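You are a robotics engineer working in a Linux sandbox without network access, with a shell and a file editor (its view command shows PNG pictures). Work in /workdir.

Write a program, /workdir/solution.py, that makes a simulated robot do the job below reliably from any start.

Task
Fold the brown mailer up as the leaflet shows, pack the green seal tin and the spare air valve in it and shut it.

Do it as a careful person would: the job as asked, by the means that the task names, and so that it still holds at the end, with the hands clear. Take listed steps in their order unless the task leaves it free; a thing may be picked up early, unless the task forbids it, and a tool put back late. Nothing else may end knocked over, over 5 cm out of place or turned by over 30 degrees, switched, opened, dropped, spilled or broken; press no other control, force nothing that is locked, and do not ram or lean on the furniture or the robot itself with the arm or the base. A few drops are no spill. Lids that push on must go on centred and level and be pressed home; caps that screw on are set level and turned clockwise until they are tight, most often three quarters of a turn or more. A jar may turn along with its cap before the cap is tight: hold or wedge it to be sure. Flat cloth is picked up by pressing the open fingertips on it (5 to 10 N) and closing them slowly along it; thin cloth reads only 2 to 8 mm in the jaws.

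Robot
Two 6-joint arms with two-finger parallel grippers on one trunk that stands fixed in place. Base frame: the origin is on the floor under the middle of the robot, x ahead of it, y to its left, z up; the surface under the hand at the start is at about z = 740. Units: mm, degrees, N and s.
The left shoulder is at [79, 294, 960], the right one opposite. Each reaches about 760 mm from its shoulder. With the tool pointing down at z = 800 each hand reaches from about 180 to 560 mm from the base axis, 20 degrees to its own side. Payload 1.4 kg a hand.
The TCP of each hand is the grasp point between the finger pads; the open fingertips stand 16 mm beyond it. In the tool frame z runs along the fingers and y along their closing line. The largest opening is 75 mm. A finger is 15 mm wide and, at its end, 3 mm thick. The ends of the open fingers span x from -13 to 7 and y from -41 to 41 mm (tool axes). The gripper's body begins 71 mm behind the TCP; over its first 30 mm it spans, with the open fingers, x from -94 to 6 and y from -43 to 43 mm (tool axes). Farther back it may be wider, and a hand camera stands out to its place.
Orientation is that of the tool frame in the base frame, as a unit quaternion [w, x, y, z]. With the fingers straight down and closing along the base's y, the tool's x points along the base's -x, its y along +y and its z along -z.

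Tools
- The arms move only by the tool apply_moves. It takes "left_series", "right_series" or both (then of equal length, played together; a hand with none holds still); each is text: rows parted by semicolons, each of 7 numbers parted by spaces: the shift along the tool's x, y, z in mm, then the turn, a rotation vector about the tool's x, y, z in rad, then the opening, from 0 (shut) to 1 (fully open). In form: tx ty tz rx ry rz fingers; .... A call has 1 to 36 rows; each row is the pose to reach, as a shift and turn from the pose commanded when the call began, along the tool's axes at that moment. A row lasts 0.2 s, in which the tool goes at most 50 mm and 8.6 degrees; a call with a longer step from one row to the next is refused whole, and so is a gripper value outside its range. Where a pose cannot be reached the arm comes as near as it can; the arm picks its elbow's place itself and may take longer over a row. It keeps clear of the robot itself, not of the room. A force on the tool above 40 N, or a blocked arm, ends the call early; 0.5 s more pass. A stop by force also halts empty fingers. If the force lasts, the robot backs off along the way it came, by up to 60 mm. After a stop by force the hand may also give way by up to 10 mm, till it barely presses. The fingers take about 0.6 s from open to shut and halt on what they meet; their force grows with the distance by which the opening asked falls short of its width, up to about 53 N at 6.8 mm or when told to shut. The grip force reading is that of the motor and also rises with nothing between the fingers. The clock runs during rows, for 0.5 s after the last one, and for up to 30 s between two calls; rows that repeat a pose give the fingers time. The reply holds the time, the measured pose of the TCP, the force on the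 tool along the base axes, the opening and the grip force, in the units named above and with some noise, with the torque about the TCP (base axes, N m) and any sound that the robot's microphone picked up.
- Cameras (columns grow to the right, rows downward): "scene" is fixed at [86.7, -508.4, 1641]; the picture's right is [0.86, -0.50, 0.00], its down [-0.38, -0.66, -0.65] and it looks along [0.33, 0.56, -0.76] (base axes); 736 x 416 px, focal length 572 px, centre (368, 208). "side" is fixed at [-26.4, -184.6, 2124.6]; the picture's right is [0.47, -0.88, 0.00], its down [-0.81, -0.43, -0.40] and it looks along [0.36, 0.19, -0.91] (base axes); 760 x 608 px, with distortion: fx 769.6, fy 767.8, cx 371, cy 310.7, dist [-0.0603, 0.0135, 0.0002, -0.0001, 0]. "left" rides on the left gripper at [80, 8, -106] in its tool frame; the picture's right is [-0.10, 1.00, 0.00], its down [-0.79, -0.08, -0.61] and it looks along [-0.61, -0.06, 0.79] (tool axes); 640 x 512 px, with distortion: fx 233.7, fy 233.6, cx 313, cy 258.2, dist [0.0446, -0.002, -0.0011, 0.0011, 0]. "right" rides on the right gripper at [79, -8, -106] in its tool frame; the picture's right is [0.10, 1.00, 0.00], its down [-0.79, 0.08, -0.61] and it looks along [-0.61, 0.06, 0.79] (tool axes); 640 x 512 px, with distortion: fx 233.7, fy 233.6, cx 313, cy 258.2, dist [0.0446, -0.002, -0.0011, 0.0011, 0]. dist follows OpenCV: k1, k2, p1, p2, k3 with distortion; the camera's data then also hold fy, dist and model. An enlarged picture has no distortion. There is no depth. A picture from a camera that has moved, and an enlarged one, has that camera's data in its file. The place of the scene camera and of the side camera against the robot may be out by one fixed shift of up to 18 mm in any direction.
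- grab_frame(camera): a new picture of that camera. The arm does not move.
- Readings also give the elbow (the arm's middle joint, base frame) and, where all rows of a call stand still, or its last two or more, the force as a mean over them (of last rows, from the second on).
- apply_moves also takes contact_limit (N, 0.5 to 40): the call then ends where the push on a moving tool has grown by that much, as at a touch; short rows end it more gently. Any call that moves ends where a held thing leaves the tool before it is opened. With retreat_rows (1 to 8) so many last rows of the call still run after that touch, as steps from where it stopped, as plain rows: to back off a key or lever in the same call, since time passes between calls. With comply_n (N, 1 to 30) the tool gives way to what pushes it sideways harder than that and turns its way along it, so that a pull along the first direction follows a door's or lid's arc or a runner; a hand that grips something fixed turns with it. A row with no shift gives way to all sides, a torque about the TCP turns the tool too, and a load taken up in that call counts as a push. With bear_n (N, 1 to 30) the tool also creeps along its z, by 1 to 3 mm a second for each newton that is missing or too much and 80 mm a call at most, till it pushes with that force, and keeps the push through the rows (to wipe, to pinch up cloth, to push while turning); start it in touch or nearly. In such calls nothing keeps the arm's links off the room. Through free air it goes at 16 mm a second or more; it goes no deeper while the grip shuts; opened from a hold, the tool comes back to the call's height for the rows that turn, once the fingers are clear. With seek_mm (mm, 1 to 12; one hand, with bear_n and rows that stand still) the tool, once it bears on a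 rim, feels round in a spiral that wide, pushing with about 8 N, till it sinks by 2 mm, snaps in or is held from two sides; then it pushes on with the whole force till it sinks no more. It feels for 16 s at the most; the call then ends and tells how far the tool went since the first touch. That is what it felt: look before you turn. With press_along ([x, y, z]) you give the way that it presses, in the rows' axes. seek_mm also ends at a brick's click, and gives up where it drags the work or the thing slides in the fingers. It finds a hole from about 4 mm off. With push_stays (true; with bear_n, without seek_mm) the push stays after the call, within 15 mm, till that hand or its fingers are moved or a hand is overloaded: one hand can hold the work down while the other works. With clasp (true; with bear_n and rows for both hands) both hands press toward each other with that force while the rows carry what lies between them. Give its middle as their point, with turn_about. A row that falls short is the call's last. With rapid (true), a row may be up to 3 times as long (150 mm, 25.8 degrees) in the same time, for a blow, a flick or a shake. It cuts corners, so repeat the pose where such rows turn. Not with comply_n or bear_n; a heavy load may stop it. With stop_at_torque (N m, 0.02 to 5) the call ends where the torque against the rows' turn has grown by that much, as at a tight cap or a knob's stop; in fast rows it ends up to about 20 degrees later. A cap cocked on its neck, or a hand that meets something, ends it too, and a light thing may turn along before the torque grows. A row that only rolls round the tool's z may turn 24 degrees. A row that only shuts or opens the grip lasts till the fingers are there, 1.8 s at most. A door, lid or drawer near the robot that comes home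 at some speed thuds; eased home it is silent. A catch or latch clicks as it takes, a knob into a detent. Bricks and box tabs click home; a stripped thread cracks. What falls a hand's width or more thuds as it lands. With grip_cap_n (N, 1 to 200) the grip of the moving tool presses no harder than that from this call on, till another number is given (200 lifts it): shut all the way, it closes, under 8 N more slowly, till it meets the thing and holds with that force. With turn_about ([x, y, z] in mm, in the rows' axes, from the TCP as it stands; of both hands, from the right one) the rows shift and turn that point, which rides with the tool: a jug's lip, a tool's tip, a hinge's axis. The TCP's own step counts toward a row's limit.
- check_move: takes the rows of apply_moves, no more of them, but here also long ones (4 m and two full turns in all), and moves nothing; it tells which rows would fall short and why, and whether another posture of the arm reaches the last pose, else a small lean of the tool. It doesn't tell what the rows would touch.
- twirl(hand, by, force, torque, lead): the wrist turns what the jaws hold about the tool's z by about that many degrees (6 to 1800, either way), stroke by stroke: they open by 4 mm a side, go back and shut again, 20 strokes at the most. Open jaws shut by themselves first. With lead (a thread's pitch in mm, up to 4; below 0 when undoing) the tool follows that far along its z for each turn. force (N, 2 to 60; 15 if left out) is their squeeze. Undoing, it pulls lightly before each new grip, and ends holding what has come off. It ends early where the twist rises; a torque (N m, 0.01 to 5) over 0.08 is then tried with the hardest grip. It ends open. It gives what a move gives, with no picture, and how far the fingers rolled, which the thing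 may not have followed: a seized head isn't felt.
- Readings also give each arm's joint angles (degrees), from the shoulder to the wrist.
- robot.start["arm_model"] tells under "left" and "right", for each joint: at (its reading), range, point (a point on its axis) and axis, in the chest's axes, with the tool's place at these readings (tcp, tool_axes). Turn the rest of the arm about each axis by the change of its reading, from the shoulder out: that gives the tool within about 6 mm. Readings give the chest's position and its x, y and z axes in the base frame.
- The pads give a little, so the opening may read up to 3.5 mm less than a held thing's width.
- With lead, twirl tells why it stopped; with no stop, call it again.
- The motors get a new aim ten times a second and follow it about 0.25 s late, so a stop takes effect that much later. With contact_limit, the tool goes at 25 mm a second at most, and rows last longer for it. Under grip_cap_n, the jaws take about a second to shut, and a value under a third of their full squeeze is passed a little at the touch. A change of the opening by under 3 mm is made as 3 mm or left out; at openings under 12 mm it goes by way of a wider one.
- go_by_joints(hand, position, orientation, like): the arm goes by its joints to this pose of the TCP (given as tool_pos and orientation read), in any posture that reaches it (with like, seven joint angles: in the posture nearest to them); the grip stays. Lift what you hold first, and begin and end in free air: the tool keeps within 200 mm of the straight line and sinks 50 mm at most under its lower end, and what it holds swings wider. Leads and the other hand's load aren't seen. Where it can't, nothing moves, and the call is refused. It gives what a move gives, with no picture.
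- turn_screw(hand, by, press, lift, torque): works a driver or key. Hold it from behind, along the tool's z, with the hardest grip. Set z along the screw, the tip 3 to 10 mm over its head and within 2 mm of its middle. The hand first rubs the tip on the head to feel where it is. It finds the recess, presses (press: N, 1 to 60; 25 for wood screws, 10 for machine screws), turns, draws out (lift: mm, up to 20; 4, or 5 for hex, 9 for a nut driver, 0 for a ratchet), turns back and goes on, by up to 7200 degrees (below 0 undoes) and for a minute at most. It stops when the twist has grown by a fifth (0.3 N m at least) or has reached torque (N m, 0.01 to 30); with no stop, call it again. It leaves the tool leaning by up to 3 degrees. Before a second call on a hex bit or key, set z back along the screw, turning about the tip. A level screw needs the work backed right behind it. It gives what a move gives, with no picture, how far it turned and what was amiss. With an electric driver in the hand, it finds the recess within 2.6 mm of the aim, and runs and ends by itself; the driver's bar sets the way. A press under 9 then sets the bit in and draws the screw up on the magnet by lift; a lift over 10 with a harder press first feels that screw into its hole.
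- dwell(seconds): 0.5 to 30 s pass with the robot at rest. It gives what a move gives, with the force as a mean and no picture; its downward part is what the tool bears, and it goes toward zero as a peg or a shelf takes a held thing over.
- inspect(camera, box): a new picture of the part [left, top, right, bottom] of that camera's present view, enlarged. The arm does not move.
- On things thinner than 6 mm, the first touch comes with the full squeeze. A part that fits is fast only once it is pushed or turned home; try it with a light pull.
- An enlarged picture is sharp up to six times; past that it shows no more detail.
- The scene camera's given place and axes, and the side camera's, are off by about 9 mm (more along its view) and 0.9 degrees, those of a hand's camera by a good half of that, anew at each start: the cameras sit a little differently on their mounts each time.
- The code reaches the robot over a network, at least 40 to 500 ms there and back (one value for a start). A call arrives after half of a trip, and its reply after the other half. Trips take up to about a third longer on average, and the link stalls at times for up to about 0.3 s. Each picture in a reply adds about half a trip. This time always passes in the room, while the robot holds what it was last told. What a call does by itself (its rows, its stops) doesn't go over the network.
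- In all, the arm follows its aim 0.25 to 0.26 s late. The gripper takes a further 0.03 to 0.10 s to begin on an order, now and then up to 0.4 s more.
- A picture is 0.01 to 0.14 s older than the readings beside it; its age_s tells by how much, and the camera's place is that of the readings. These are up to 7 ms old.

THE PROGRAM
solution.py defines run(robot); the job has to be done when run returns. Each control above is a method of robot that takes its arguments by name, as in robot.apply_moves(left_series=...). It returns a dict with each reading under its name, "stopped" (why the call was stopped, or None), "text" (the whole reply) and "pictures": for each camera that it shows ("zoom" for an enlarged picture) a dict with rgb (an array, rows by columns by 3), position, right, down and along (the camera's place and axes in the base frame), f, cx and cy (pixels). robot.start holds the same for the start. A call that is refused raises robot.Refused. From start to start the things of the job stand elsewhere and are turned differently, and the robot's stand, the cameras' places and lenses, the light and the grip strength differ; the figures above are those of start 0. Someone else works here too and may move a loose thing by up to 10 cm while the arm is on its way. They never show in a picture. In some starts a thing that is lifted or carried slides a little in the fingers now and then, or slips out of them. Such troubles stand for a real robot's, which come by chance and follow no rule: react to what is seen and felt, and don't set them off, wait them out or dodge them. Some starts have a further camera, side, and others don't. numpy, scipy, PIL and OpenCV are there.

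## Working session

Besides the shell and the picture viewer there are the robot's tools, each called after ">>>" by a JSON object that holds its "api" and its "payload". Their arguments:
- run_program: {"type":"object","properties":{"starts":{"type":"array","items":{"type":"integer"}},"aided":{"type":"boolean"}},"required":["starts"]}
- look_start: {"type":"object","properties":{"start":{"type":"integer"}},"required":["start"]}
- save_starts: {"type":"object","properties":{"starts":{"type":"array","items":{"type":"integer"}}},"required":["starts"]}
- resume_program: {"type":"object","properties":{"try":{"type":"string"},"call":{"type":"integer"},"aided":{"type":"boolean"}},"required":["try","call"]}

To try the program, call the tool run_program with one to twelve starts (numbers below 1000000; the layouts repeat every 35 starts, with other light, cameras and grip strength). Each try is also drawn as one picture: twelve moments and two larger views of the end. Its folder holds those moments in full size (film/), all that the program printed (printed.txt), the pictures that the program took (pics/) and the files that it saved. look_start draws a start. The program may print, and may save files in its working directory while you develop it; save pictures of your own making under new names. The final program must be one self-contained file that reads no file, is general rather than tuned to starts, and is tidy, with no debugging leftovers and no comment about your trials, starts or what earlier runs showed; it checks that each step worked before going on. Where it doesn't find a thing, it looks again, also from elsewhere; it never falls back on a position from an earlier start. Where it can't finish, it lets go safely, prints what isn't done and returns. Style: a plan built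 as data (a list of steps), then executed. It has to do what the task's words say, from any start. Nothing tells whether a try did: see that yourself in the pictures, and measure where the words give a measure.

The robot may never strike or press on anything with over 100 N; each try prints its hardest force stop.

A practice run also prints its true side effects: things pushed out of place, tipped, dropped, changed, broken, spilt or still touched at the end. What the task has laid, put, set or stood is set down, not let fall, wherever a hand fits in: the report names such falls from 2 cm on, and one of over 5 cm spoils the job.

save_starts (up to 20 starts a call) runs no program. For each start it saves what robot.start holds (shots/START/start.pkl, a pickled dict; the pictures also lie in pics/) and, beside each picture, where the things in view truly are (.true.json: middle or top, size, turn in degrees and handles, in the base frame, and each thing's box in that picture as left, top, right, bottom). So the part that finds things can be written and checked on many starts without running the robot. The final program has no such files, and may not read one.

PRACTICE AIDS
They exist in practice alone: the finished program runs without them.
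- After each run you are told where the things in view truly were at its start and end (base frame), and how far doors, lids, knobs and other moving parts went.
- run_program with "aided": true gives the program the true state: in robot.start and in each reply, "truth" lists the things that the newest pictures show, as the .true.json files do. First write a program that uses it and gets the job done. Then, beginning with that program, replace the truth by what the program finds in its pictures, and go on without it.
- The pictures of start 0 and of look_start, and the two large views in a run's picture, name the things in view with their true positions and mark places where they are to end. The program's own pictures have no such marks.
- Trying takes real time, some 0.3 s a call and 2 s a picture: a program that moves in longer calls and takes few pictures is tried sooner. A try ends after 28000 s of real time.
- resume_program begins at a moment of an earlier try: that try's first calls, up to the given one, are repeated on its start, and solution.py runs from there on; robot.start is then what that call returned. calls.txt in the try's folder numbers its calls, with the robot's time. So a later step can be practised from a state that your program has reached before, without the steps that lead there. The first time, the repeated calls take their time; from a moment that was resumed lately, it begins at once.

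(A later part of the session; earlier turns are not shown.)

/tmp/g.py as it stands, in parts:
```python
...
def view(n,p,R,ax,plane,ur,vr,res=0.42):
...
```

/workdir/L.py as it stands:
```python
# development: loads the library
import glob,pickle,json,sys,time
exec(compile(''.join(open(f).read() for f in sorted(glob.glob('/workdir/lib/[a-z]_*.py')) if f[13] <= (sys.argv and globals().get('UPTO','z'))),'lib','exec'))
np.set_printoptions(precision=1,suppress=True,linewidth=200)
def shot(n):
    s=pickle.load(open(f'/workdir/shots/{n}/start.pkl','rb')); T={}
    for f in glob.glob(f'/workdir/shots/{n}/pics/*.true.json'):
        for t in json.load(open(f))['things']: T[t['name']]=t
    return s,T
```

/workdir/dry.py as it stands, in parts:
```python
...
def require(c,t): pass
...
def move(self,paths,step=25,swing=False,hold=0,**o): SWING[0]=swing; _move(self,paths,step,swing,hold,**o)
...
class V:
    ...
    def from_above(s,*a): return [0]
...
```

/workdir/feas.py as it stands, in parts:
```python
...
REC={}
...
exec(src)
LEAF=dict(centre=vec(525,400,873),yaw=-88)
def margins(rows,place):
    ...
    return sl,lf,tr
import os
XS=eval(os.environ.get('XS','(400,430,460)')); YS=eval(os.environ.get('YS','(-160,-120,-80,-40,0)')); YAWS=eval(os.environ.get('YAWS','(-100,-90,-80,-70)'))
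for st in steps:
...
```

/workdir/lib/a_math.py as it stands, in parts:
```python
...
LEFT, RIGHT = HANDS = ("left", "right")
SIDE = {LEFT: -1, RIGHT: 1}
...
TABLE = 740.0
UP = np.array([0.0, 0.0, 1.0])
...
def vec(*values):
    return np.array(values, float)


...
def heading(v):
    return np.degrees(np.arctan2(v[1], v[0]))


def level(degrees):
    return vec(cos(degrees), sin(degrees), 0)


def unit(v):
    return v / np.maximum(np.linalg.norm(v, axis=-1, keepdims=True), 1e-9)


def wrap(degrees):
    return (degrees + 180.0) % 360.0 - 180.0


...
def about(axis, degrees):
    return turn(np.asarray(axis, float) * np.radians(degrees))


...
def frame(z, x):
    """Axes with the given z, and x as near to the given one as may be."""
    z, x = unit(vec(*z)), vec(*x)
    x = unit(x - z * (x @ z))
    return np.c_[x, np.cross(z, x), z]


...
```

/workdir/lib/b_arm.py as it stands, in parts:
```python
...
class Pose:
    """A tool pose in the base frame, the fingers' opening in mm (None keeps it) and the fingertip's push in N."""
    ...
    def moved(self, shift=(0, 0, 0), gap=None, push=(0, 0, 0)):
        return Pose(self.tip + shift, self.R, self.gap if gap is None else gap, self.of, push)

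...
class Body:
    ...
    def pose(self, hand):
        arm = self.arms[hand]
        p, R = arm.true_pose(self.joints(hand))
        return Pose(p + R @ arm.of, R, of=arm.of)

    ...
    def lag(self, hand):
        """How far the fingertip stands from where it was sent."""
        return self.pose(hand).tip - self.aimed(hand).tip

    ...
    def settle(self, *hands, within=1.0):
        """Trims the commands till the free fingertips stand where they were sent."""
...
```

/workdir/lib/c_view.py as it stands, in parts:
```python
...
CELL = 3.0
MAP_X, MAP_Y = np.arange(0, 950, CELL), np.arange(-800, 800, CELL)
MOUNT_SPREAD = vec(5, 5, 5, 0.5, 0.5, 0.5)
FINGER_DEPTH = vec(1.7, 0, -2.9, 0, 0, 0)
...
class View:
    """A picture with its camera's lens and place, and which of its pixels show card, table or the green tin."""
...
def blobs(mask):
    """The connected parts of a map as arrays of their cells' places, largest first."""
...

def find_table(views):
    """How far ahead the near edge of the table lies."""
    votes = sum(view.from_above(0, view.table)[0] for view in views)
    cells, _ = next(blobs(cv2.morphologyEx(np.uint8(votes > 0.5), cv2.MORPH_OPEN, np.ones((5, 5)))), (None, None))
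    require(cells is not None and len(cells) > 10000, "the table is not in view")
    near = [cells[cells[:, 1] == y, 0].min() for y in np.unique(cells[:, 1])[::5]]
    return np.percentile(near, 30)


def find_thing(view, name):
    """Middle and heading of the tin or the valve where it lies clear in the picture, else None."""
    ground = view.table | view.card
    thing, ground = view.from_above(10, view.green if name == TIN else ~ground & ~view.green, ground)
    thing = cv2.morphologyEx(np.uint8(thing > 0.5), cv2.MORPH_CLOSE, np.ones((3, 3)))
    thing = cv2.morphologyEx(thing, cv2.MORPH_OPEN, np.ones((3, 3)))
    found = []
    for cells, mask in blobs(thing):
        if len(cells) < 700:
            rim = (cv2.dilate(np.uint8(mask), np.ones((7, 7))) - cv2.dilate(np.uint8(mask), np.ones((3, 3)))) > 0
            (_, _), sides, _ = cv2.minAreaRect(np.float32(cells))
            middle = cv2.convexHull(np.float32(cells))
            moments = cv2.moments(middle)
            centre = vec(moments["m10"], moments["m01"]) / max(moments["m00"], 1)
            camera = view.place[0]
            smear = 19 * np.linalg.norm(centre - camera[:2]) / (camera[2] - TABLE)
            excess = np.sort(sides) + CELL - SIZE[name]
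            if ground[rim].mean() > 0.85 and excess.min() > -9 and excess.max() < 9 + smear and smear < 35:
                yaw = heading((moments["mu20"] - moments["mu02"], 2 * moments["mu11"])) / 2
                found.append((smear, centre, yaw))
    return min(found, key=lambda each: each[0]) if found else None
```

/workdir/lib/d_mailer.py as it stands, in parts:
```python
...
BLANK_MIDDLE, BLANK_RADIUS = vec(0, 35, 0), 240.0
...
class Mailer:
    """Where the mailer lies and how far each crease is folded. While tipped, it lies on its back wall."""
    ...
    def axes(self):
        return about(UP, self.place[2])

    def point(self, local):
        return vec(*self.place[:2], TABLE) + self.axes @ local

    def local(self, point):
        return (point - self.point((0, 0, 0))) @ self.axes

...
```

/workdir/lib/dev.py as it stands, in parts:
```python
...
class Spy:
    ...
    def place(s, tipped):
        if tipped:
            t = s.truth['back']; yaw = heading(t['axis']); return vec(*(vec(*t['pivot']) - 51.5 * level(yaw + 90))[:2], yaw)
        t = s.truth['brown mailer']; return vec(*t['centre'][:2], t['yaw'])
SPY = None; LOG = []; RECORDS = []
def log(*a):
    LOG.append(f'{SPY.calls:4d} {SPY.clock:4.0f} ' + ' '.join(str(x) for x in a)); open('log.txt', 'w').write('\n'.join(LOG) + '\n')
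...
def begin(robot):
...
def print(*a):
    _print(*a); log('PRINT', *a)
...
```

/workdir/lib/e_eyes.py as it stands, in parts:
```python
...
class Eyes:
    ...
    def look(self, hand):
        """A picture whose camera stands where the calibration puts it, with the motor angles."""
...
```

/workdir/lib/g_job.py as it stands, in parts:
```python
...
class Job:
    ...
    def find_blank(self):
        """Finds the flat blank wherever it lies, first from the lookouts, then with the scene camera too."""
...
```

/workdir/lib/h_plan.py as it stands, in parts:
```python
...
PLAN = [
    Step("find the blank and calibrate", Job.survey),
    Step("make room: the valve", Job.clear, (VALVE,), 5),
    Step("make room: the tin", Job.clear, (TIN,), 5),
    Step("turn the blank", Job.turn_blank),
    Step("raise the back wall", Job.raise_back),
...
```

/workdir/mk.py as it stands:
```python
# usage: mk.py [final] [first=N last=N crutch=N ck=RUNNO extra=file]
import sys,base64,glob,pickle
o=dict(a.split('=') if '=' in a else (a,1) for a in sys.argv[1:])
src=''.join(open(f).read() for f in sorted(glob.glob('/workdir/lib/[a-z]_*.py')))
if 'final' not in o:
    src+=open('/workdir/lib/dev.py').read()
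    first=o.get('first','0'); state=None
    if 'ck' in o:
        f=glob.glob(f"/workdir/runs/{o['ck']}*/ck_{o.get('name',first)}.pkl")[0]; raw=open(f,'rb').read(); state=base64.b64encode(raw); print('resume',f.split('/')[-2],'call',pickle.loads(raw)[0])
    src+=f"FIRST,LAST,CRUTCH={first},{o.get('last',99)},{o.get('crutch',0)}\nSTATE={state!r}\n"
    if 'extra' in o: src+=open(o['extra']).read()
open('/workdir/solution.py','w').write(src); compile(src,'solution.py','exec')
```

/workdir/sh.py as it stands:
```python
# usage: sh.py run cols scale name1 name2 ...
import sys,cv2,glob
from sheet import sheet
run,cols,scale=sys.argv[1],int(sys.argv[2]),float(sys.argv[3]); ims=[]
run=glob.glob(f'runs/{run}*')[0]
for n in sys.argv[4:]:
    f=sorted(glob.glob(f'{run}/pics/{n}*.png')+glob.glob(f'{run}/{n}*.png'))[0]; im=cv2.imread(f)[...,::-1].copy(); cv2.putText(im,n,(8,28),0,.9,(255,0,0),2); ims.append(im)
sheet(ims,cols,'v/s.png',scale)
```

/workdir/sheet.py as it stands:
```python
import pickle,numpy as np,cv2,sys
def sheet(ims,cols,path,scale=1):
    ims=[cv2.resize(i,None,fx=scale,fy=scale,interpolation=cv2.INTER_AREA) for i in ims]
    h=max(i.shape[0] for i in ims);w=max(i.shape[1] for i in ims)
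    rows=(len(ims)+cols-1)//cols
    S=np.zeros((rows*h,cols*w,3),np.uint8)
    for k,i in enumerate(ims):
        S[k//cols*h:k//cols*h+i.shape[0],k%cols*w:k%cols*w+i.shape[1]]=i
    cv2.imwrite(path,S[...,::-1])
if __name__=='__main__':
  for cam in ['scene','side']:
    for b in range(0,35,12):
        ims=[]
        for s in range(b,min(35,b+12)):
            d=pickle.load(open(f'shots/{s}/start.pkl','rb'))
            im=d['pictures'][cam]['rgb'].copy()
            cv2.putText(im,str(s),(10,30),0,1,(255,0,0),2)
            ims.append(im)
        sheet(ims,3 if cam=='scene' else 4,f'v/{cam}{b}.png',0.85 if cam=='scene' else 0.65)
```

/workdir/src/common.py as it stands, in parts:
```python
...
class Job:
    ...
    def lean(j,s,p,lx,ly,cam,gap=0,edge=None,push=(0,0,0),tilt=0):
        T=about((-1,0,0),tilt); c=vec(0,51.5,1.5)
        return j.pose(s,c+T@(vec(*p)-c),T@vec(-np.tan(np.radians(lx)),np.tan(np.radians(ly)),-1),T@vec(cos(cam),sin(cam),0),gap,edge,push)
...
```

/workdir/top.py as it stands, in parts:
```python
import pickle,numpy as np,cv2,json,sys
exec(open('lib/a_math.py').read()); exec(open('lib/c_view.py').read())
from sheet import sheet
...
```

>>> {"api": "resume_program", "payload": {"try": "072_start2", "call": 69, "aided": true}}

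```text
start 2: the program ran to its end; ended at 255 s after 123 calls; force stops 0; side effects: none; picture: runs/073_start2/film.png
truly, at the start (base frame, mm): brown mailer middle [374.0, 7.0, 741.0], turned -99.0 degrees; green seal tin middle [331.0, 299.0, 748.0], turned -179.0 degrees; brown mailer inside top [378.0, 6.0, 743.0], turned -99.0 degrees; spare air valve middle [314.0, -303.0, 749.0], turned 92.0 degrees; brown mailer left front ear middle [313.0, 131.0, 741.0], turned to -0.0 degrees (shut 90.0, open 0.0); brown mailer left outer wall middle [394.0, 129.0, 741.0], turned to -0.0 degrees (shut 90.0, open 0.0); brown mailer left wall top middle [400.0, 162.0, 741.0], turned to -0.0 degrees (shut 90.0, open 0.0); brown mailer left inner wall middle [405.0, 195.0, 741.0], turned to -0.0 degrees (shut 90.0, open 0.0); brown mailer front wall middle [293.0, 20.0, 741.0], turned to 0.0 degrees (shut 90.0, open 0.0); brown mailer right front ear middle [276.0, -91.0, 741.0], turned to -0.0 degrees (shut 90.0, open 0.0); brown mailer left back ear middle [472.0, 104.0, 741.0], turned to 0.0 degrees (shut 90.0, open 0.0); brown mailer right outer wall middle [354.0, -116.0, 741.0], turned to -0.0 degrees (shut 90.0, open 0.0); brown mailer right wall top middle [348.0, -149.0, 741.0], turned to -0.0 degrees (shut 90.0, open 0.0); brown mailer right inner wall middle [343.0, -182.0, 741.0], turned to -0.0 degrees (shut 90.0, open 0.0); brown mailer back wall middle [455.0, -7.0, 741.0], turned to -0.0 degrees (shut 90.0, open 0.0); brown mailer right back ear middle [435.0, -118.0, 741.0], turned to 0.0 degrees (shut 90.0, open 0.0)
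truly, at the end (base frame, mm): brown mailer middle [315.0, -34.0, 742.0], turned -131.0 degrees; green seal tin middle [331.0, 299.0, 748.0], turned -179.0 degrees; brown mailer inside top [318.0, -36.0, 743.0], turned -131.0 degrees; spare air valve middle [382.0, -413.0, 749.0], turned 179.0 degrees; brown mailer left outer wall middle [396.0, 60.0, 742.0], turned to 0.0 degrees (shut 90.0, open 0.0); brown mailer right back ear middle [302.0, -171.0, 742.0], turned to 0.0 degrees (shut 90.0, open 0.0); brown mailer left back ear middle [449.0, -1.0, 742.0], turned to 0.1 degrees (shut 90.0, open 0.0); brown mailer back wall middle [377.0, -87.0, 742.0], turned to -0.0 degrees (shut 90.0, open 0.0); brown mailer left wall top middle [418.0, 86.0, 742.0], turned to 0.0 degrees (shut 90.0, open 0.0); brown mailer right lid wing middle [369.0, -219.0, 742.0], turned to 0.0 degrees (shut 90.0, open 0.0); brown mailer right outer wall middle [234.0, -127.0, 742.0], turned to 0.0 degrees (shut 90.0, open 0.0); brown mailer left inner wall middle [439.0, 111.0, 742.0], turned to 0.0 degrees (shut 90.0, open 0.0); brown mailer lid middle [438.0, -140.0, 742.0], turned to 0.0 degrees (shut 90.0, open 0.0); brown mailer left front ear middle [327.0, 104.0, 742.0], turned to 0.0 degrees (shut 90.0, open 0.0); brown mailer right wall top middle [211.0, -153.0, 742.0], turned to 0.0 degrees (shut 90.0, open 0.0); brown mailer left lid wing middle [506.0, -61.0, 742.0], turned to 0.0 degrees (shut 90.0, open 0.0)
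truly, parts that move: brown mailer left front ear turns from 90 (shut) to 0 (open) degrees: -0 at the start, -0 to -0 on the way, 0 at the end; brown mailer left outer wall turns from 90 (shut) to 0 (open) degrees: -0 at the start, -0 to 0.2 on the way, 0 at the end; brown mailer left wall top turns from 90 (shut) to 0 (open) degrees: -0 at the start, -0 to -0 on the way, 0 at the end; brown mailer left inner wall turns from 90 (shut) to 0 (open) degrees: -0 at the start, -0 to -0 on the way, 0 at the end; brown mailer front wall turns from 90 (shut) to 0 (open) degrees: 0 at the start, 0 to 0 on the way, 0 at the end; brown mailer right front ear turns from 90 (shut) to 0 (open) degrees: -0 at the start, -0 to -0 on the way, 0 at the end; brown mailer left back ear turns from 90 (shut) to 0 (open) degrees: 0 at the start, 0 to 0.1 on the way, 0.1 at the end; brown mailer right outer wall turns from 90 (shut) to 0 (open) degrees: -0 at the start, -0 to 0.1 on the way, 0 at the end
```

```bash
cd /workdir; grep -v " loc " runs/073_start2/log.txt | cut -c1-300
```

```text
  85  133 STROKE 0 3 (0.1, 0.1) 1.5 [ 29. -47.  -5.] [ 0  1 -2]F8 [ 2  0 -1]F4 | [ 2  0 -1]F5 [ 5 -2  1]F3 | [ 2 -1 -1]F5 [ 6 -2  0]F1
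 101  151 STROKE -50 6 (0.3, 0.4) 0 [ 7. -3.  0.] [-10   6  -2]F21 [-11  -3  -3]F18 | [-42   1  -3]F18 [ 9 -1  0]F2 | [-66   7  -4]F19 [14 -6  1]F3
 117  169 STROKE -50 3 (0.3, 0.4) 1.5 [16. -6.  4.] [-5  3 -1]F15 [-6 -2 -1]F8 | [-18  -3   0]F8 [-1 -1  1]F-1 | [-14  -2   0]F8 [-2 -4 -1]F-2
 133  187 STROKE -50 3 (0.1, 0.1) 1.5 [-23.   5.  -6.] [ 2  0 -1]F6 [ 3  0 -2]F5 | [ 6 -5  0]F1 [ 6  1 -1]F2 | [ 8 -7  0]F2 [4 0 0]F1
 149  205 STROKE 50 3 (0.1, 0.1) 1.5 [-32.  -6.   8.] [ 3 -2 -1]F5 [ 1 -1 -1]F4 | [2 0 0]F1 [9 3 1]F2 | [ 3 -1  1]F-0 [8 5 1]F2
 162  220 STROKE -50 5 (0.1, 0.0) 2.5 [ -5.   9. -20.] [-2  3 -2]F13 [-2 -3 -3]F11 | [-6  2 -2]F7 [ 7  0 -1]F6 | [-10   3  -2]F6 [13 -4 -1]F7
 178  238 STROKE 50 1.5 (0.1, 0.1) 1 [-36.  -7.   7.] [ 2  0 -1]F7 [-8 -3 -1]F5 | [ 7 -3  0]F2 [-2  1  0]F2 | [ 4 -2  0]F0 [-2  2  1]F3
 192  254 STROKE -50 3 (0.0, 0.0) 1.5 [-15.  14. -20.] [-1  2 -2]F10 [ 2  0 -3]F8 | [ 1  1 -1]F3 [ 8  1 -2]F4 | [ 0  0 -2]F4 [ 7  0 -1]F1
```

```bash
cd /workdir; cat > x/a1.py <<'E'
def run(robot):
    job = begin(robot); m = job.mailer; body = job.body
    def stroke(angle, press, lean, ff, gap=0, h=3, step=10, r=95, roll=0):
        job.find_blank(); middle = m.point(BLANK_MIDDLE); y0 = SPY.place(False); shift = vec(400, -50, TABLE) - middle; shift *= min(1, 50 / np.linalg.norm(shift))
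        def spot(hand, part): return middle + part * shift + r * level((part - 0.5) * angle - 90 * SIDE[hand])
        def at(part, height, press=0, drag=0):
            return {hand: Pose(spot(hand, part) + height * UP, frame((lean[0], lean[1] * SIDE[hand], -1), level(180 + (10 + roll) * SIDE[hand])), gap,
                               push=drag * unit(spot(hand, part + 0.01) - spot(hand, part)) - press * UP) for hand in HANDS}
        job.move(at(0, 30), step=35, swing=True); body.settle(*HANDS)
        job.move({hand: [at(0, 10)[hand], at(0, h, press)[hand]] for hand in HANDS}, step=6, hold=1); out = []
        def state(): return ' '.join(f"{body.lag(hd).round().astype(int)}F{body.reply[hd + '_wrist_force'][2]:.0f}" for hd in HANDS)
        out.append(state()); p0 = [body.pose(hd).tip for hd in HANDS]
        job.move({hand: [at(p, h, press, ff)[hand] for p in (0.1, 0.25, 0.5, 0.75, 1)] for hand in HANDS}, step=step); out.append(state()); p1 = [body.pose(hd).tip for hd in HANDS]
        job.move({hand: body.pose(hand).moved(35 * UP) for hand in HANDS}, step=15)
        job.eyes.look(LEFT); y1 = SPY.place(False); A, B = Mailer(y0), Mailer(y1)
        log('STROKE', angle, press, lean, ff, gap, step, roll, 'turn', wrap(y1[2] - y0[2]), f'of {wrap(heading(p1[0] - p1[1]) - heading(p0[0] - p0[1])):.0f}', 'slip', [(B.local(b) - A.local(a))[:2] @ A.axes[:2, :2].T for a, b in zip(p0, p1)], ' | '.join(out))
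    stroke(-60, 6, (0, 0), 4)
    stroke(60, 10, (0, 0), 7)
    stroke(-60, 6, (0, 0), 4, step=4)
    stroke(60, 6, (0, 0), 4, step=25)
    stroke(-60, 6, (0, 0), 4, gap=30)
    stroke(60, 6, (0, 0), 4, roll=70)
    stroke(-60, 6, (-0.1, 0), 4)
    stroke(60, 6, (0, 0.3), 4)
    stroke(-60, 6, (0.15, 0.0), 4)
E
python3 mk.py first=3 ck=072_start2 crutch=1 extra=x/a1.py
```

```text
resume 072_start2 call 69
```

>>> {"api": "resume_program", "payload": {"try": "072_start2", "call": 69, "aided": true}}

```text
start 2: the program crashed; ended at 214 s after 73 calls; force stops 0; side effects: none; picture: runs/074_start2/film.png
truly, at the start (base frame, mm): brown mailer middle [374.0, 7.0, 741.0], turned -99.0 degrees; green seal tin middle [331.0, 299.0, 748.0], turned -179.0 degrees; brown mailer inside top [378.0, 6.0, 743.0], turned -99.0 degrees; spare air valve middle [314.0, -303.0, 749.0], turned 92.0 degrees; brown mailer left front ear middle [313.0, 131.0, 741.0], turned to -0.0 degrees (shut 90.0, open 0.0); brown mailer left outer wall middle [394.0, 129.0, 741.0], turned to -0.0 degrees (shut 90.0, open 0.0); brown mailer left wall top middle [400.0, 162.0, 741.0], turned to -0.0 degrees (shut 90.0, open 0.0); brown mailer left inner wall middle [405.0, 195.0, 741.0], turned to -0.0 degrees (shut 90.0, open 0.0); brown mailer front wall middle [293.0, 20.0, 741.0], turned to 0.0 degrees (shut 90.0, open 0.0); brown mailer right front ear middle [276.0, -91.0, 741.0], turned to -0.0 degrees (shut 90.0, open 0.0); brown mailer left back ear middle [472.0, 104.0, 741.0], turned to 0.0 degrees (shut 90.0, open 0.0); brown mailer right outer wall middle [354.0, -116.0, 741.0], turned to -0.0 degrees (shut 90.0, open 0.0); brown mailer right wall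 top middle [348.0, -149.0, 741.0], turned to -0.0 degrees (shut 90.0, open 0.0); brown mailer right inner wall middle [343.0, -182.0, 741.0], turned to -0.0 degrees (shut 90.0, open 0.0); brown mailer back wall middle [455.0, -7.0, 741.0], turned to -0.0 degrees (shut 90.0, open 0.0); brown mailer right back ear middle [435.0, -118.0, 741.0], turned to 0.0 degrees (shut 90.0, open 0.0)
truly, at the end (base frame, mm): brown mailer middle [364.0, -33.0, 741.0], turned -117.0 degrees; green seal tin middle [331.0, 299.0, 748.0], turned -179.0 degrees; brown mailer inside top [368.0, -35.0, 743.0], turned -117.0 degrees; spare air valve middle [382.0, -413.0, 749.0], turned 179.0 degrees; brown mailer right outer wall middle [308.0, -144.0, 741.0], turned to -0.0 degrees (shut 90.0, open 0.0); brown mailer left back ear middle [486.0, 31.0, 742.0], turned to 0.1 degrees (shut 90.0, open 0.0); brown mailer right back ear middle [386.0, -170.0, 742.0], turned to 0.0 degrees (shut 90.0, open 0.0); brown mailer left outer wall middle [419.0, 78.0, 741.0], turned to -0.0 degrees (shut 90.0, open 0.0); brown mailer right wall top middle [293.0, -174.0, 742.0], turned to 0.0 degrees (shut 90.0, open 0.0); brown mailer left wall top middle [435.0, 108.0, 742.0], turned to 0.0 degrees (shut 90.0, open 0.0); brown mailer right inner wall middle [279.0, -204.0, 742.0], turned to -0.0 degrees (shut 90.0, open 0.0); brown mailer left inner wall middle [449.0, 138.0, 742.0], turned to 0.0 degrees (shut 90.0, open 0.0); brown mailer back wall middle [437.0, -70.0, 742.0], turned to 0.0 degrees (shut 90.0, open 0.0); brown mailer right front ear middle [242.0, -98.0, 742.0], turned to 0.0 degrees (shut 90.0, open 0.0); brown mailer left front ear middle [342.0, 103.0, 742.0], turned to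 0.0 degrees (shut 90.0, open 0.0); brown mailer left lid wing middle [556.0, -13.0, 742.0], turned to 0.1 degrees (shut 90.0, open 0.0)
truly, parts that move: brown mailer left front ear turns from 90 (shut) to 0 (open) degrees: -0 at the start, -0 to -0 on the way, 0 at the end; brown mailer left outer wall turns from 90 (shut) to 0 (open) degrees: -0 at the start, -0 to -0 on the way, -0 at the end; brown mailer left wall top turns from 90 (shut) to 0 (open) degrees: -0 at the start, -0 to -0 on the way, 0 at the end; brown mailer left inner wall turns from 90 (shut) to 0 (open) degrees: -0 at the start, -0 to -0 on the way, 0 at the end; brown mailer front wall turns from 90 (shut) to 0 (open) degrees: 0 at the start, 0 to 0 on the way, 0 at the end; brown mailer right front ear turns from 90 (shut) to 0 (open) degrees: -0 at the start, -0 to -0 on the way, 0 at the end; brown mailer left back ear turns from 90 (shut) to 0 (open) degrees: 0 at the start, 0 to 0.1 on the way, 0.1 at the end; brown mailer right outer wall turns from 90 (shut) to 0 (open) degrees: -0 at the start, -0 to -0 on the way, -0 at the end
Traceback (most recent call last):
  File "solution.py", line 1631, in run
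    stroke(60, 6, (0, 0), 4, roll=70)
    ~~~~~~^^^^^^^^^^^^^^^^^^^^^^^^^^^
  File "solution.py", line 1618, in stroke
    job.move(at(0, 30), step=35, swing=True); body.settle(*HANDS)
                                              ~~~~~~~~~~~^^^^^^^^
  File "solution.py", line 332, in settle
    self.move({hand: self.aimed(hand) for hand in off})
    ~~~~~~~~~^^^^^^^^^^^^^^^^^^^^^^^^^^^^^^^^^^^^^^^^^^
  File "solution.py", line 286, in move
    self.play(sent, options)
    ~~~~~~~~~^^^^^^^^^^^^^^^
  File "solution.py", line 312, in play
    require("held thing" in stopped, stopped)
    ~~~~~~~^^^^^^^^^^^^^^^^^^^^^^^^^^^^^^^^^^
  File "solution.py", line 24, in require
    raise Failed(complaint)
<run_path>.Failed: stopped in row 1 (left hand): the arm was blocked (arm near the other arm); the commanded pose is now the measured one
```

```bash
cd /workdir; grep -v " loc " runs/074_start2/log.txt | sed 's/array//g' | cut -c1-300
```

```text
  83  133 STROKE -60 6 (0, 0) 4 0 10 0 turn -17.0 of -55 slip [([67.2, -6.8]), ([-53.9, -23.8])] [-1  2 -2]F15 [ 4  1 -2]F10 | [-11   5  -1]F8 [11  2 -1]F6
  94  149 STROKE 60 10 (0, 0) 7 0 10 0 turn 51.0 of 60 slip [([-10. ,   0.3]), ([ 16.2, -13.2])] [-2  1 -4]F19 [ 0 -2 -3]F19 | [ 4  2 -2]F19 [ 7  0 -2]F11
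 107  170 STROKE -60 6 (0, 0) 4 0 4 0 turn -49.0 of -59 slip [([15.8,  6.1]), ([-15.5,  -5.6])] [-1  2 -2]F14 [-1 -1 -3]F10 | [ 2 -1 -1]F8 [ 3 -2 -1]F10
 121  187 STROKE 60 6 (0, 0) 4 0 25 0 turn 36.0 of 63 slip [([-42.3,  17.7]), ([41.6, -9.1])] [ 2  0 -1]F10 [ 0 -1 -2]F13 | [-1  2  0]F4 [ 6  4 -2]F6
 135  206 STROKE -60 6 (0, 0) 4 30 10 0 turn -39.0 of -58 slip [([43.4,  8.3]), ([-17.4,  -6.1])] [-2  2 -2]F14 [-1 -3 -3]F13 | [ 1 -1 -1]F7 [ 7 -1 -1]F11
 141  213    SHORT None left hand out of reach, approached as far as the arm can: row 8 (row 8: the arm would meet the other arm; short by 11.0 mm and 2.0 degrees)
 142  214    STOP None stopped in row 1 (left hand): the arm was blocked (arm near the other arm); the commanded pose is now the meas
```

```bash
cd /workdir; cat > t3.py <<'E'
from L import *
from sheet import sheet
tiles=[]
for n in range(35):
    s,T=shot(n); acc=0; w=0
    V={c:View(s['pictures'][c]) for c in s['pictures']}
    tab=sum(v.from_above(0,v.table)[0] for v in V.values()); card=sum(v.from_above(0,v.card)[0] for v in V.values()); g=sum(v.from_above(0,v.green)[0] for v in V.values())
    im=np.zeros(tab.shape+(3,),np.uint8); im[card>0.5]=(200,150,80); im[tab>0.5]=(60,120,220); im[g>0.5]=(0,255,0)
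    for x in range(200,950,200): im[:,int(x/3)]=255
    for y in range(-600,800,200): im[int((y+800)/3)]=(255,255,255) if y else (255,0,0)
    im=np.ascontiguousarray(im.transpose(1,0,2)[::-1,::-1]); cv2.putText(im,str(n),(5,40),0,1.4,(255,255,0),3); tiles.append(im[:280])
sheet(tiles,5,'v/s.png',0.6)
E
python3 t3.py
```

```text
(no output)
```

View /workdir/v/s.png

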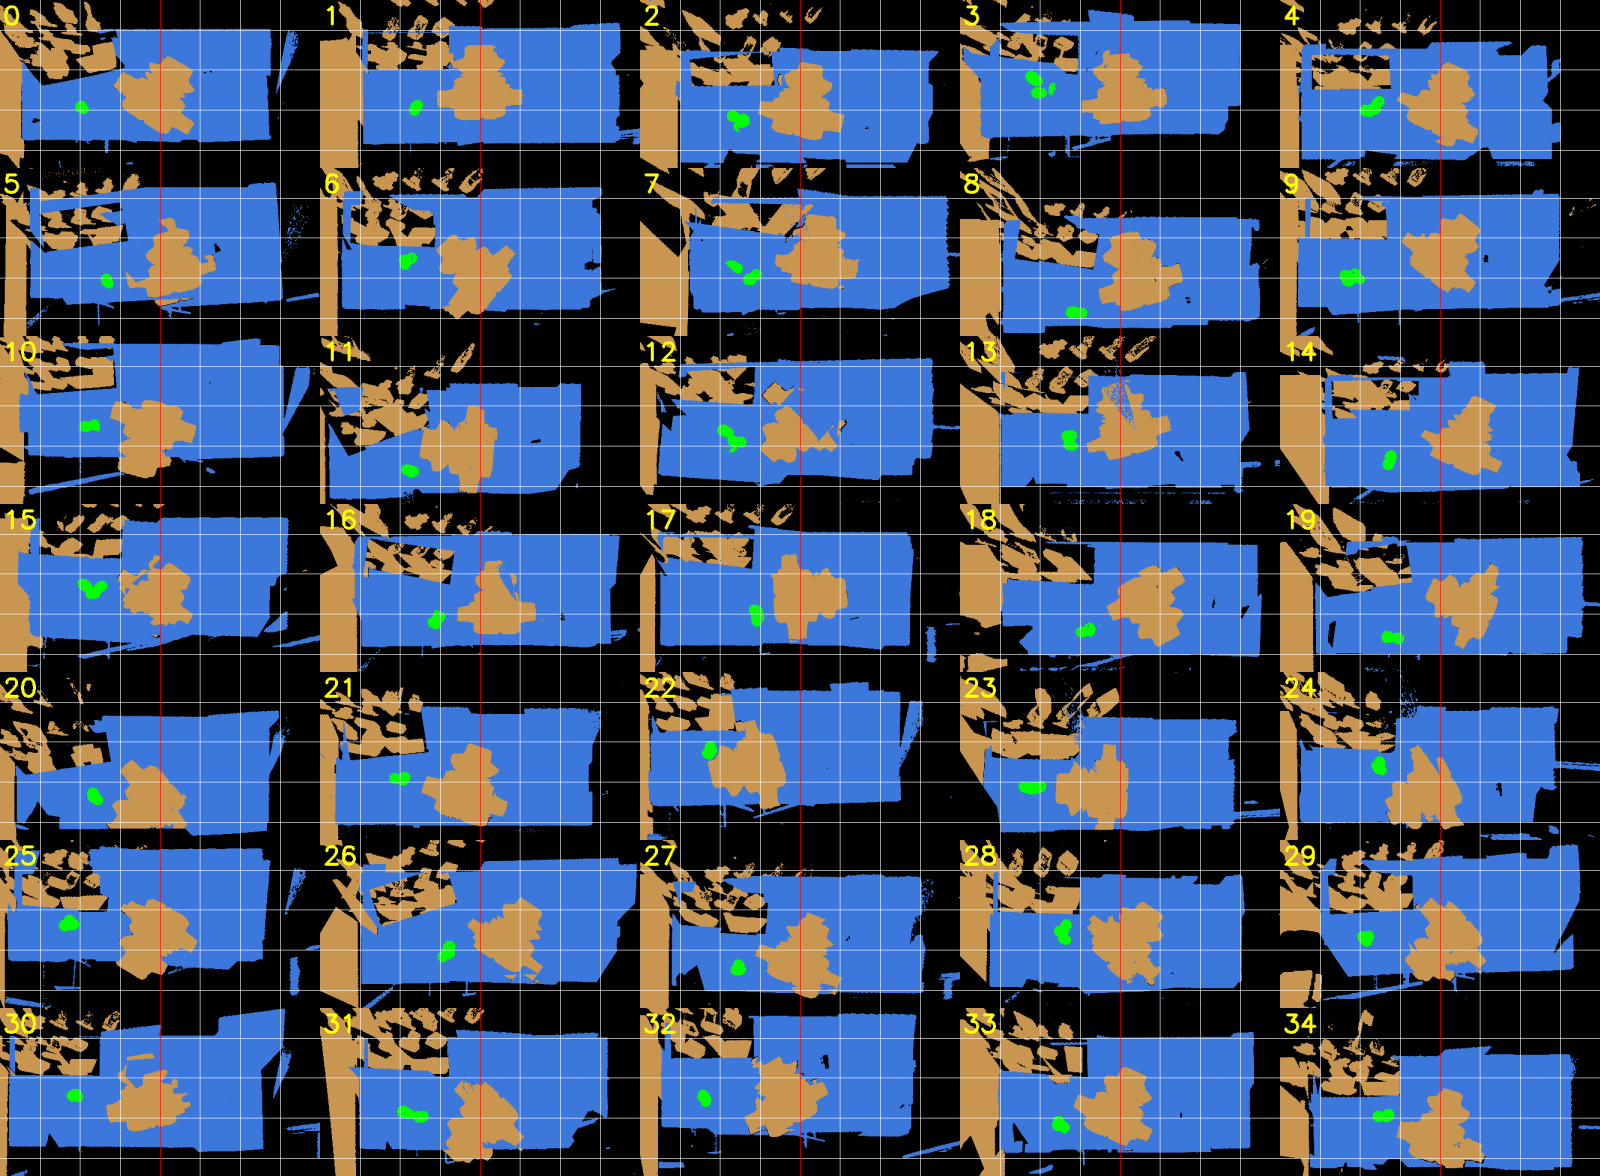

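```bash
cd /workdir; python3 - <<'E'
s=open('feas.py').read()
s=s[:s.index("import os\nXS")]
s=s.replace("LEAF=dict(centre=vec(525,400,873),yaw=-88)","LEAF=dict(centre=vec(565,322,873),yaw=-95)")
s+='''
import itertools
for st in steps:
    rows=sum((v for k,v in REC.items() if k[0]==st),[]); res=[]
    rows=rows[::max(1,len(rows)//24)]+rows[-1:]
    yaws=range(150,216,10) if st==4 else range(-130,-49,5)
    for x,y,yaw in itertools.product((340,370,400,425),range(-280,41,40),yaws):
        (sl,j),lf,tr=margins(rows,(x,y,yaw)); res.append((min(2.5*sl,lf,tr+10,45),x,y,yaw,f'{sl:.0f}{j} L{lf:.0f} T{tr:.0f}'))
    res.sort(key=lambda r:-r[0]); print('step',st,PLAN[st].name)
    for x in (340,370,400,425): print('   ',' | '.join(f'{r[1:4]} {r[4]}' for r in [r for r in res if r[1]==x][:3]))
'''
open('feas.py','w').write(s)
E
python3 feas.py 4 5 6 7 8 9 > /tmp/a & python3 feas.py 10 11 12 13 14 15 > /tmp/b; wait; cat /tmp/a /tmp/b
```

```text
layout 5 edge 270.0 {'tin': (array([387., 261.]), 145.0), 'valve': (array([ 538., -284.]), 16.0)} None
   time 48
step 4 raise the back wall
    (340, -80, 180) 27r3 L70 T31 | (340, -40, 180) 24r3 L65 T31 | (340, 0, 180) 24r3 L67 T31
    (370, -80, 190) 20l3 L71 T44 | (370, -40, 190) 27l3 L62 T44 | (370, 0, 190) 23l3 L58 T44
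    (400, -40, 200) 24l3 L60 T54 | (400, 0, 210) 18l3 L55 T38 | (400, 0, 200) 23l3 L44 T54
    (425, 0, 210) 22r4 L35 T63 | (425, 40, 210) 20l3 L26 T63 | (425, 0, 200) 29l3 L24 T79
step 5 raise the front wall
    (340, -160, -120) 19r3 L99 T39 | (340, -160, -115) 19r3 L99 T51 | (340, -160, -110) 19r4 L99 T61
    (370, -240, -130) 20r3 L99 T50 | (370, -240, -125) 18r4 L99 T59 | (370, -200, -130) 21r3 L99 T50
    (400, -240, -130) 19r4 L99 T80 | (400, -200, -130) 26r4 L99 T80 | (400, -200, -125) 19r4 L99 T89
    (425, -200, -130) 21r4 L99 T99 | (425, -160, -130) 28r4 L99 T99 | (425, -160, -125) 21r4 L99 T99
step 6 fold the left ears in
    (340, -280, -100) 24l3 L74 T53 | (340, -280, -95) 42l3 L76 T41 | (340, -240, -100) 39l3 L43 T53
    (370, -280, -95) 26l3 L62 T71 | (370, -280, -90) 43l3 L65 T59 | (370, -280, -85) 45l6 L70 T48
    (400, -280, -90) 27l3 L52 T89 | (400, -280, -85) 43l3 L56 T78 | (400, -280, -80) 42l6 L64 T68
    (425, -280, -85) 31l3 L49 T99 | (425, -280, -80) 44l6 L51 T93 | (425, -280, -75) 39l6 L63 T84
step 7 fold the right ears in
    (340, 40, -80) 15l3 L99 T36 | (340, 40, -75) 15r6 L99 T35 | (340, 40, -85) 14r3 L99 T36
    (370, 0, -85) 19r6 L99 T66 | (370, 40, -85) 21r3 L99 T66 | (370, 40, -80) 20r6 L99 T66
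    (400, 0, -90) 21r3 L92 T89 | (400, 40, -95) 19r3 L75 T78 | (400, 40, -90) 23r3 L80 T89
    (425, -40, -95) 21r3 L71 T99 | (425, 0, -95) 22r3 L68 T99 | (425, 0, -90) 24r6 L73 T99
step 8 raise and lock the right side
    (340, 40, -85) 9l6 L78 T21 | (340, 40, -90) 17l3 L64 T12 | (340, 0, -95) 11r3 L47 T3
    (370, 40, -90) 19l6 L37 T42 | (370, 40, -85) 10l6 L51 T51 | (370, 40, -95) 17r3 L23 T33
    (400, 40, -85) 10l6 L25 T81 | (400, 40, -90) 20l6 L11 T72 | (400, 0, -90) 8l6 L8 T72
    (425, -200, -110) 5l6 L16 T12 | (425, 40, -80) 1l6 L16 T99 | (425, 40, -85) 11l6 L2 T99
step 9 raise and lock the left side
    (340, -240, -85) 13r3 L99 T-21 | (340, -200, -85) 12l3 L95 T-21 | (340, -160, -85) 9l3 L92 T-21
    (370, -240, -85) 20r3 L76 T9 | (370, -200, -85) 19r3 L68 T9 | (370, -160, -85) 16l3 L65 T9
    (400, -200, -80) 18l3 L66 T36 | (400, -40, -85) 24l3 L48 T39 | (400, 0, -85) 25l3 L51 T39
    (425, -80, -80) 21l3 L45 T61 | (425, -40, -80) 23l3 L48 T61 | (425, 0, -80) 24l3 L51 T61
layout 5 edge 270.0 {'tin': (array([387., 261.]), 145.0), 'valve': (array([ 538., -284.]), 16.0)} None
   time 48
step 10 pack the valve
    (340, -280, -55) 24r3 L99 T43 | (340, -240, -55) 25r3 L99 T43 | (340, -240, -50) 26r3 L99 T55
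    (370, -280, -75) 27r3 L99 T36 | (370, -280, -70) 29r3 L99 T44 | (370, -280, -65) 30r3 L99 T52
    (400, -280, -90) 31r3 L99 T52 | (400, -280, -85) 32r3 L99 T55 | (400, -280, -80) 33r3 L99 T60
    (425, -280, -95) 37r3 L99 T47 | (425, -280, -90) 38r3 L99 T77 | (425, -280, -85) 38r3 L99 T80
step 11 pack the tin
    (340, -200, -115) 35l3 L30 T19 | (340, -160, -115) 44l4 L30 T19 | (340, -120, -115) 47l3 L33 T19
    (370, -200, -105) 19l3 L50 T34 | (370, -160, -105) 38l4 L53 T34 | (370, -120, -105) 42l3 L56 T34
    (400, -160, -100) 32l3 L50 T59 | (400, -160, -95) 28l4 L71 T55 | (400, -160, -90) 24l4 L92 T50
    (425, -120, -95) 35l4 L49 T80 | (425, -120, -90) 32l4 L65 T75 | (425, -120, -85) 27l4 L82 T51
step 12 fold the right wing
    (340, -120, -105) 18l4 L74 T74 | (340, -120, -100) 21r4 L89 T92 | (340, -80, -100) 23l4 L84 T92
    (370, -120, -100) 20r4 L64 T99 | (370, -80, -100) 18l4 L58 T99 | (370, -80, -95) 22r4 L74 T99
    (400, -80, -95) 20r4 L48 T99 | (400, -40, -90) 20r4 L63 T99 | (400, 0, -90) 19l4 L48 T99
    (425, -40, -90) 15r4 L42 T99 | (425, 40, -85) 18l4 L31 T99 | (425, -40, -95) 12l4 L29 T99
step 13 fold the left wing
    (340, 40, -80) 18l6 L55 T92 | (340, 40, -85) 25r4 L36 T99 | (340, 0, -85) 14l6 L33 T99
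    (370, 40, -80) 13r4 L28 T99 | (370, 0, -80) 8r4 L25 T99 | (370, 40, -75) 4r4 L47 T99
    (400, 40, -80) 7r4 L1 T99 | (400, 0, -80) 2r4 L-2 T99 | (400, -40, -80) -4r4 L-5 T99
    (425, -280, -125) -6l3 L35 T99 | (425, -280, -120) -6l3 L29 T99 | (425, -280, -115) -6l3 L24 T99
step 14 fold the tuck flap
    (340, 40, -130) 5r5 L99 T-8 | (340, -80, -130) 11r5 L99 T-8 | (340, -40, -130) 8r5 L99 T-8
    (370, -40, -130) 12r5 L99 T22 | (370, 0, -130) 10r5 L99 T22 | (370, 40, -130) 8r5 L99 T22
    (400, 40, -130) 11r5 L99 T52 | (400, 40, -90) 12r4 L99 T16 | (400, 40, -95) 14r4 L99 T11
    (425, 0, -130) 17r5 L99 T30 | (425, 40, -125) 19r5 L99 T30 | (425, 40, -100) 18r4 L99 T29
step 15 tuck the flap in
    (340, 0, -75) 16r3 L99 T26 | (340, 40, -75) 14r4 L99 T26 | (340, 0, -70) 11r4 L99 T34
    (370, 0, -90) 23r4 L99 T36 | (370, 0, -85) 19r4 L99 T42 | (370, 40, -90) 21r4 L99 T36
    (400, -160, -130) 22r3 L99 T64 | (400, -160, -125) 18r3 L99 T60 | (400, -120, -130) 30r3 L99 T64
    (425, -200, -130) 19r3 L99 T89 | (425, -160, -130) 26r3 L99 T89 | (425, -160, -125) 22r3 L99 T85
```

```bash
cd /workdir; tail -n +14 runs/072_start8/log.txt | cut -c1-200 | head -20; ls runs/072_start8/pics | grep png | tr '\n' ' '; python3 sh.py 072_start8 3 0.6 002_left 004_left 005_right 045_right 060_right 062_right 2>&1 | tail -1
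```

```text
  53   79    SHORT pull_nearer:1053 right hand out of reach, approached as far as the arm can: row 1 (row 1: the arm would meet the robot's body; short by 11.0 mm and 1.0 degrees)
  56   83    SHORT find:1023 right hand out of reach, approached as far as the arm can: row 5 (row 5: the arm would meet the robot's body; short by 18.0 mm and 1.0 degrees)
  57   83  find valve [278.0, -334.0] err [-12.1  -8.4] 0
  57   83    LIMIT pull_nearer:1051 right joint 3 [ -9.9 -38.9 181.6 -14.1   0.1   0.8]
  58   85    SHORT pull_nearer:1051 right hand out of reach, approached as far as the arm can: row 1 (row 1: the arm would meet the robot's body; short by 7.0 mm and 6.0 degrees)
  58   85    LIMIT pull_nearer:1052 right joint 3 [ -9.9 -38.9 181.6 -14.1   0.1   0.8]
  59   86    SHORT pull_nearer:1052 right hand out of reach, approached as far as the arm can: row 1 (row 1: the arm would meet the robot's body; short by 10.0 mm and 2.0 degrees)
  59   86    LIMIT pull_nearer:1052 right joint 3 [ -9.9 -38.9 181.6 -14.1   0.1   0.8]
  60   87    LIMIT pull_nearer:1052 right joint 3 [ -9.9 -38.9 181.6 -14.1   0.1   0.8]
  61   88    LIMIT pull_nearer:1052 right joint 3 [ -9.9 -38.9 181.6 -14.1   0.1   0.8]
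  62   88    LIMIT pull_nearer:1053 right joint 3 [ -9.9  13.6 187.7 -72.2   0.1   0.8]
  63   89    SHORT pull_nearer:1053 right hand out of reach, approached as far as the arm can: row 1 (row 1: the arm would meet the robot's body; short by 10.0 mm and 1.0 degrees)
  66   93    SHORT find:1023 right hand out of reach, approached as far as the arm can: row 3 (row 3: joint 4 at its end (1 is at the shoulder); short by 8.0 mm and 1.0 degrees)
  68   95    STOP find:1023 stopped in row 6 (right hand): the force on the tool passed its limit at 63 N (the readings are from after the
  68   95 PRINT make room: the valve: stopped in row 6 (right hand): the force on the tool passed its limit at 63 N (the readings are from after the stop); the commanded pose is now the measured one
  71   99    LIMIT let_go:1006 right joint 4 [ -1.9  68.4  59.3 102.1  10.2   6.8]
  72  100    SHORT let_go:1006 right hand out of reach, approached as far as the arm can: row 2 (row 2: joint 4 at its end (1 is at the shoulder); short by 6.0 mm and 0.0 degrees)
  72  100    LIMIT find:1023 right joint 4 [-3.4 65.2 61.3 97.5  9.1  6.2]
  78  105  find valve [278.0, -334.0] err [-10.8 -10.2] 0
  80  106  find valve [278.0, -334.0] err [-12.3  -9.8] -0
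000_left.png 000_right.png 000_scene.png 000_side.png 004_left.png 005_right.png 006_scene.png 010_left.png 012_left.png 015_left.png 017_left.png 020_left.png 022_left.png 025_left.png 027_left.png 031_right.png 034_right.png 036_right.png 039_right.png 041_right.png 044_right.png 046_right.png 049_right.png 051_left.png 052_right.png 055_right.png 057_right.png 066_right.png 069_right.png 078_right.png 080_right.png 089_right.png 091_right.png 093_right.png 096_right.png 105_right.png 107_right.png 109_right.png 112_right.png 114_right.png 116_right.png 119_right.png 121_right.png 123_right.png 130_right.png 132_right.png 135_right.png 137_right.png 139_right.png 142_right.png 144_right.png 148_right.png 151_right.png 153_right.png 155_right.png 157_right.png 160_right.png 162_right.png 166_right.png 169_right.png 171_right.png 173_right.png 175_right.png 177_right.png 180_right.png IndexError: list index out of range
```

```bash
cd /workdir; python3 - <<'E'
import re
s=open('lib/c_view.py').read()
old=s[s.index("def find_table(views):"):s.index("def find_thing(")]
new='''def table_map(views):
    votes = sum(view.from_above(0, view.table)[0] for view in views)
    cells, mask = next(blobs(cv2.morphologyEx(np.uint8(votes > 0.5), cv2.MORPH_OPEN, np.ones((5, 5)))), ((), None))
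    require(len(cells) > 10000, "the table is not in view")
    return cells, mask


def find_table(views):
    """How far ahead the near edge of the table lies."""
    cells, _ = table_map(views)
    return np.percentile([cells[cells[:, 1] == y, 0].min() for y in np.unique(cells[:, 1])[::5]], 30)


def find_leaflet(views, edge):
    """The near right corner of the leaflet's stand and the way it faces, from the gap it leaves in the table's top."""
    table, found = np.float32(table_map(views)[1]), []
    allowed = (abs(MAP_X - edge - 340) < 130) & (abs(MAP_Y[:, None] - 220) < 220)
    cells = np.stack(np.meshgrid(*[np.arange(-150, 151) * CELL] * 2), -1)
    for facing in range(-21, 22, 3):
        depth, along = cells @ level(facing)[:2], cells @ level(facing + 90)[:2]
        near, within = ((depth > -rim) & (depth < 150) & (along > -rim) & (along < LEAFLET_WIDTH) for rim in (40, 0))
        scores = cv2.filter2D(table, -1, np.float32(near - 3.0 * within), borderType=cv2.BORDER_CONSTANT) * allowed
        _, score, _, (column, row) = cv2.minMaxLoc(scores)
        found.append((score, MAP_X[column], MAP_Y[row], facing))
    score, x, y, facing = max(found)
    require(score > 800, "the leaflet is not in view")
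    return vec(x, y, TABLE), facing


'''
s=s.replace(old,new).replace("MOUNT_SPREAD =","LEAFLET_WIDTH, LEAFLET_HEIGHT, LEAFLET_LEAN = 420, 297, 27\nMOUNT_SPREAD =")
open('lib/c_view.py','w').write(s)
E
cat > t3.py <<'E'
from L import *
K={2:(578,344,-85),8:(563,325,-99),18:(638,310,-91),17:(686,459,-90)}; out={}
for n in range(35):
    s,T=shot(n); V=[View(s['pictures'][c]) for c in ('scene','left','right')]; e=find_table(V); t0=time.time()
    try: c,f=find_leaflet(V,e)
    except Failed as x: print(n,x); continue
    if 'leaflet' in T: K[n]=(*T['leaflet']['centre'][:2],T['leaflet']['yaw'])
    t=''
    if n in K: t=(vec(*K[n][:2],0)+about(UP,K[n][2])@vec(210,-96.5,0))[:2],K[n][2]+90
    print(n,round(e),c[:2],f,t); out[n]=(e,c,f)
print(time.time()-t0); pickle.dump(out,open('rooms.pkl','wb'))
E
python3 t3.py
```

```text
0 246 [600. 205.] 12 (array([602.2, 176.9]), 14.0)
1 240 [603. 157.] 0 
2 156 [519.  94.] 0 (array([500.2, 126.4]), 5)
3 267 [603. 223.] -9 
4 165 [504. 247.] 0 
5 270 [570. 241.] 6 
6 255 [552. 229.] -3 
7 246 [612. 115.] -9 
8 150 [450. 124.] -6 (array([434.8, 132.7]), -9)
9 242 [594. 268.] 0 
10 345 [684. 220.] 3 
11 the leaflet is not in view
12 234 [615.  88.] 0 (array([556.6, 233.2]), 3.0)
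13 204 [564. 160.] 0 
14 178 [579. 121.] 0 
15 265 [660. 199.] -6 
16 243 [543. 136.] -12 
17 249 [633. 244.] -6 (array([589.5, 249. ]), 0)
18 192 [549. 133.] -3 (array([537.8, 101.7]), -1)
19 204 [567. 133.] 12 
20 181 [504. 241.] 9 (array([473.5, 226.5]), 9.0)
21 189 [549. 265.] 6 (array([552. , 233.1]), 6.0)
22 the leaflet is not in view
23 the leaflet is not in view
24 204 [555. 229.] -3 
25 345 [585. 268.] -6 
26 243 [654.  67.] 18 
27 189 [474. 172.] -3 
28 202 [573. 184.] -3 
29 the leaflet is not in view
30 258 [612. 295.] 0 
31 252 [618. 157.] -6 
32 the leaflet is not in view
33 231 [609. 148.] -3 
34 153 [519. 148.] 3 (array([491.5, 192. ]), 0.0)
0.17896723747253418
```

```bash
cd /workdir; python3 - <<'E'
import cv2,glob
from sheet import sheet
ims=[cv2.imread(f'/workdir/runs/072_start{n}/pics/004_left.png')[...,::-1].copy() for n in (2,8,11,18,23,4)]
sheet(ims,3,'/workdir/v/s.png',0.7)
E
```

```text
(no output)
```

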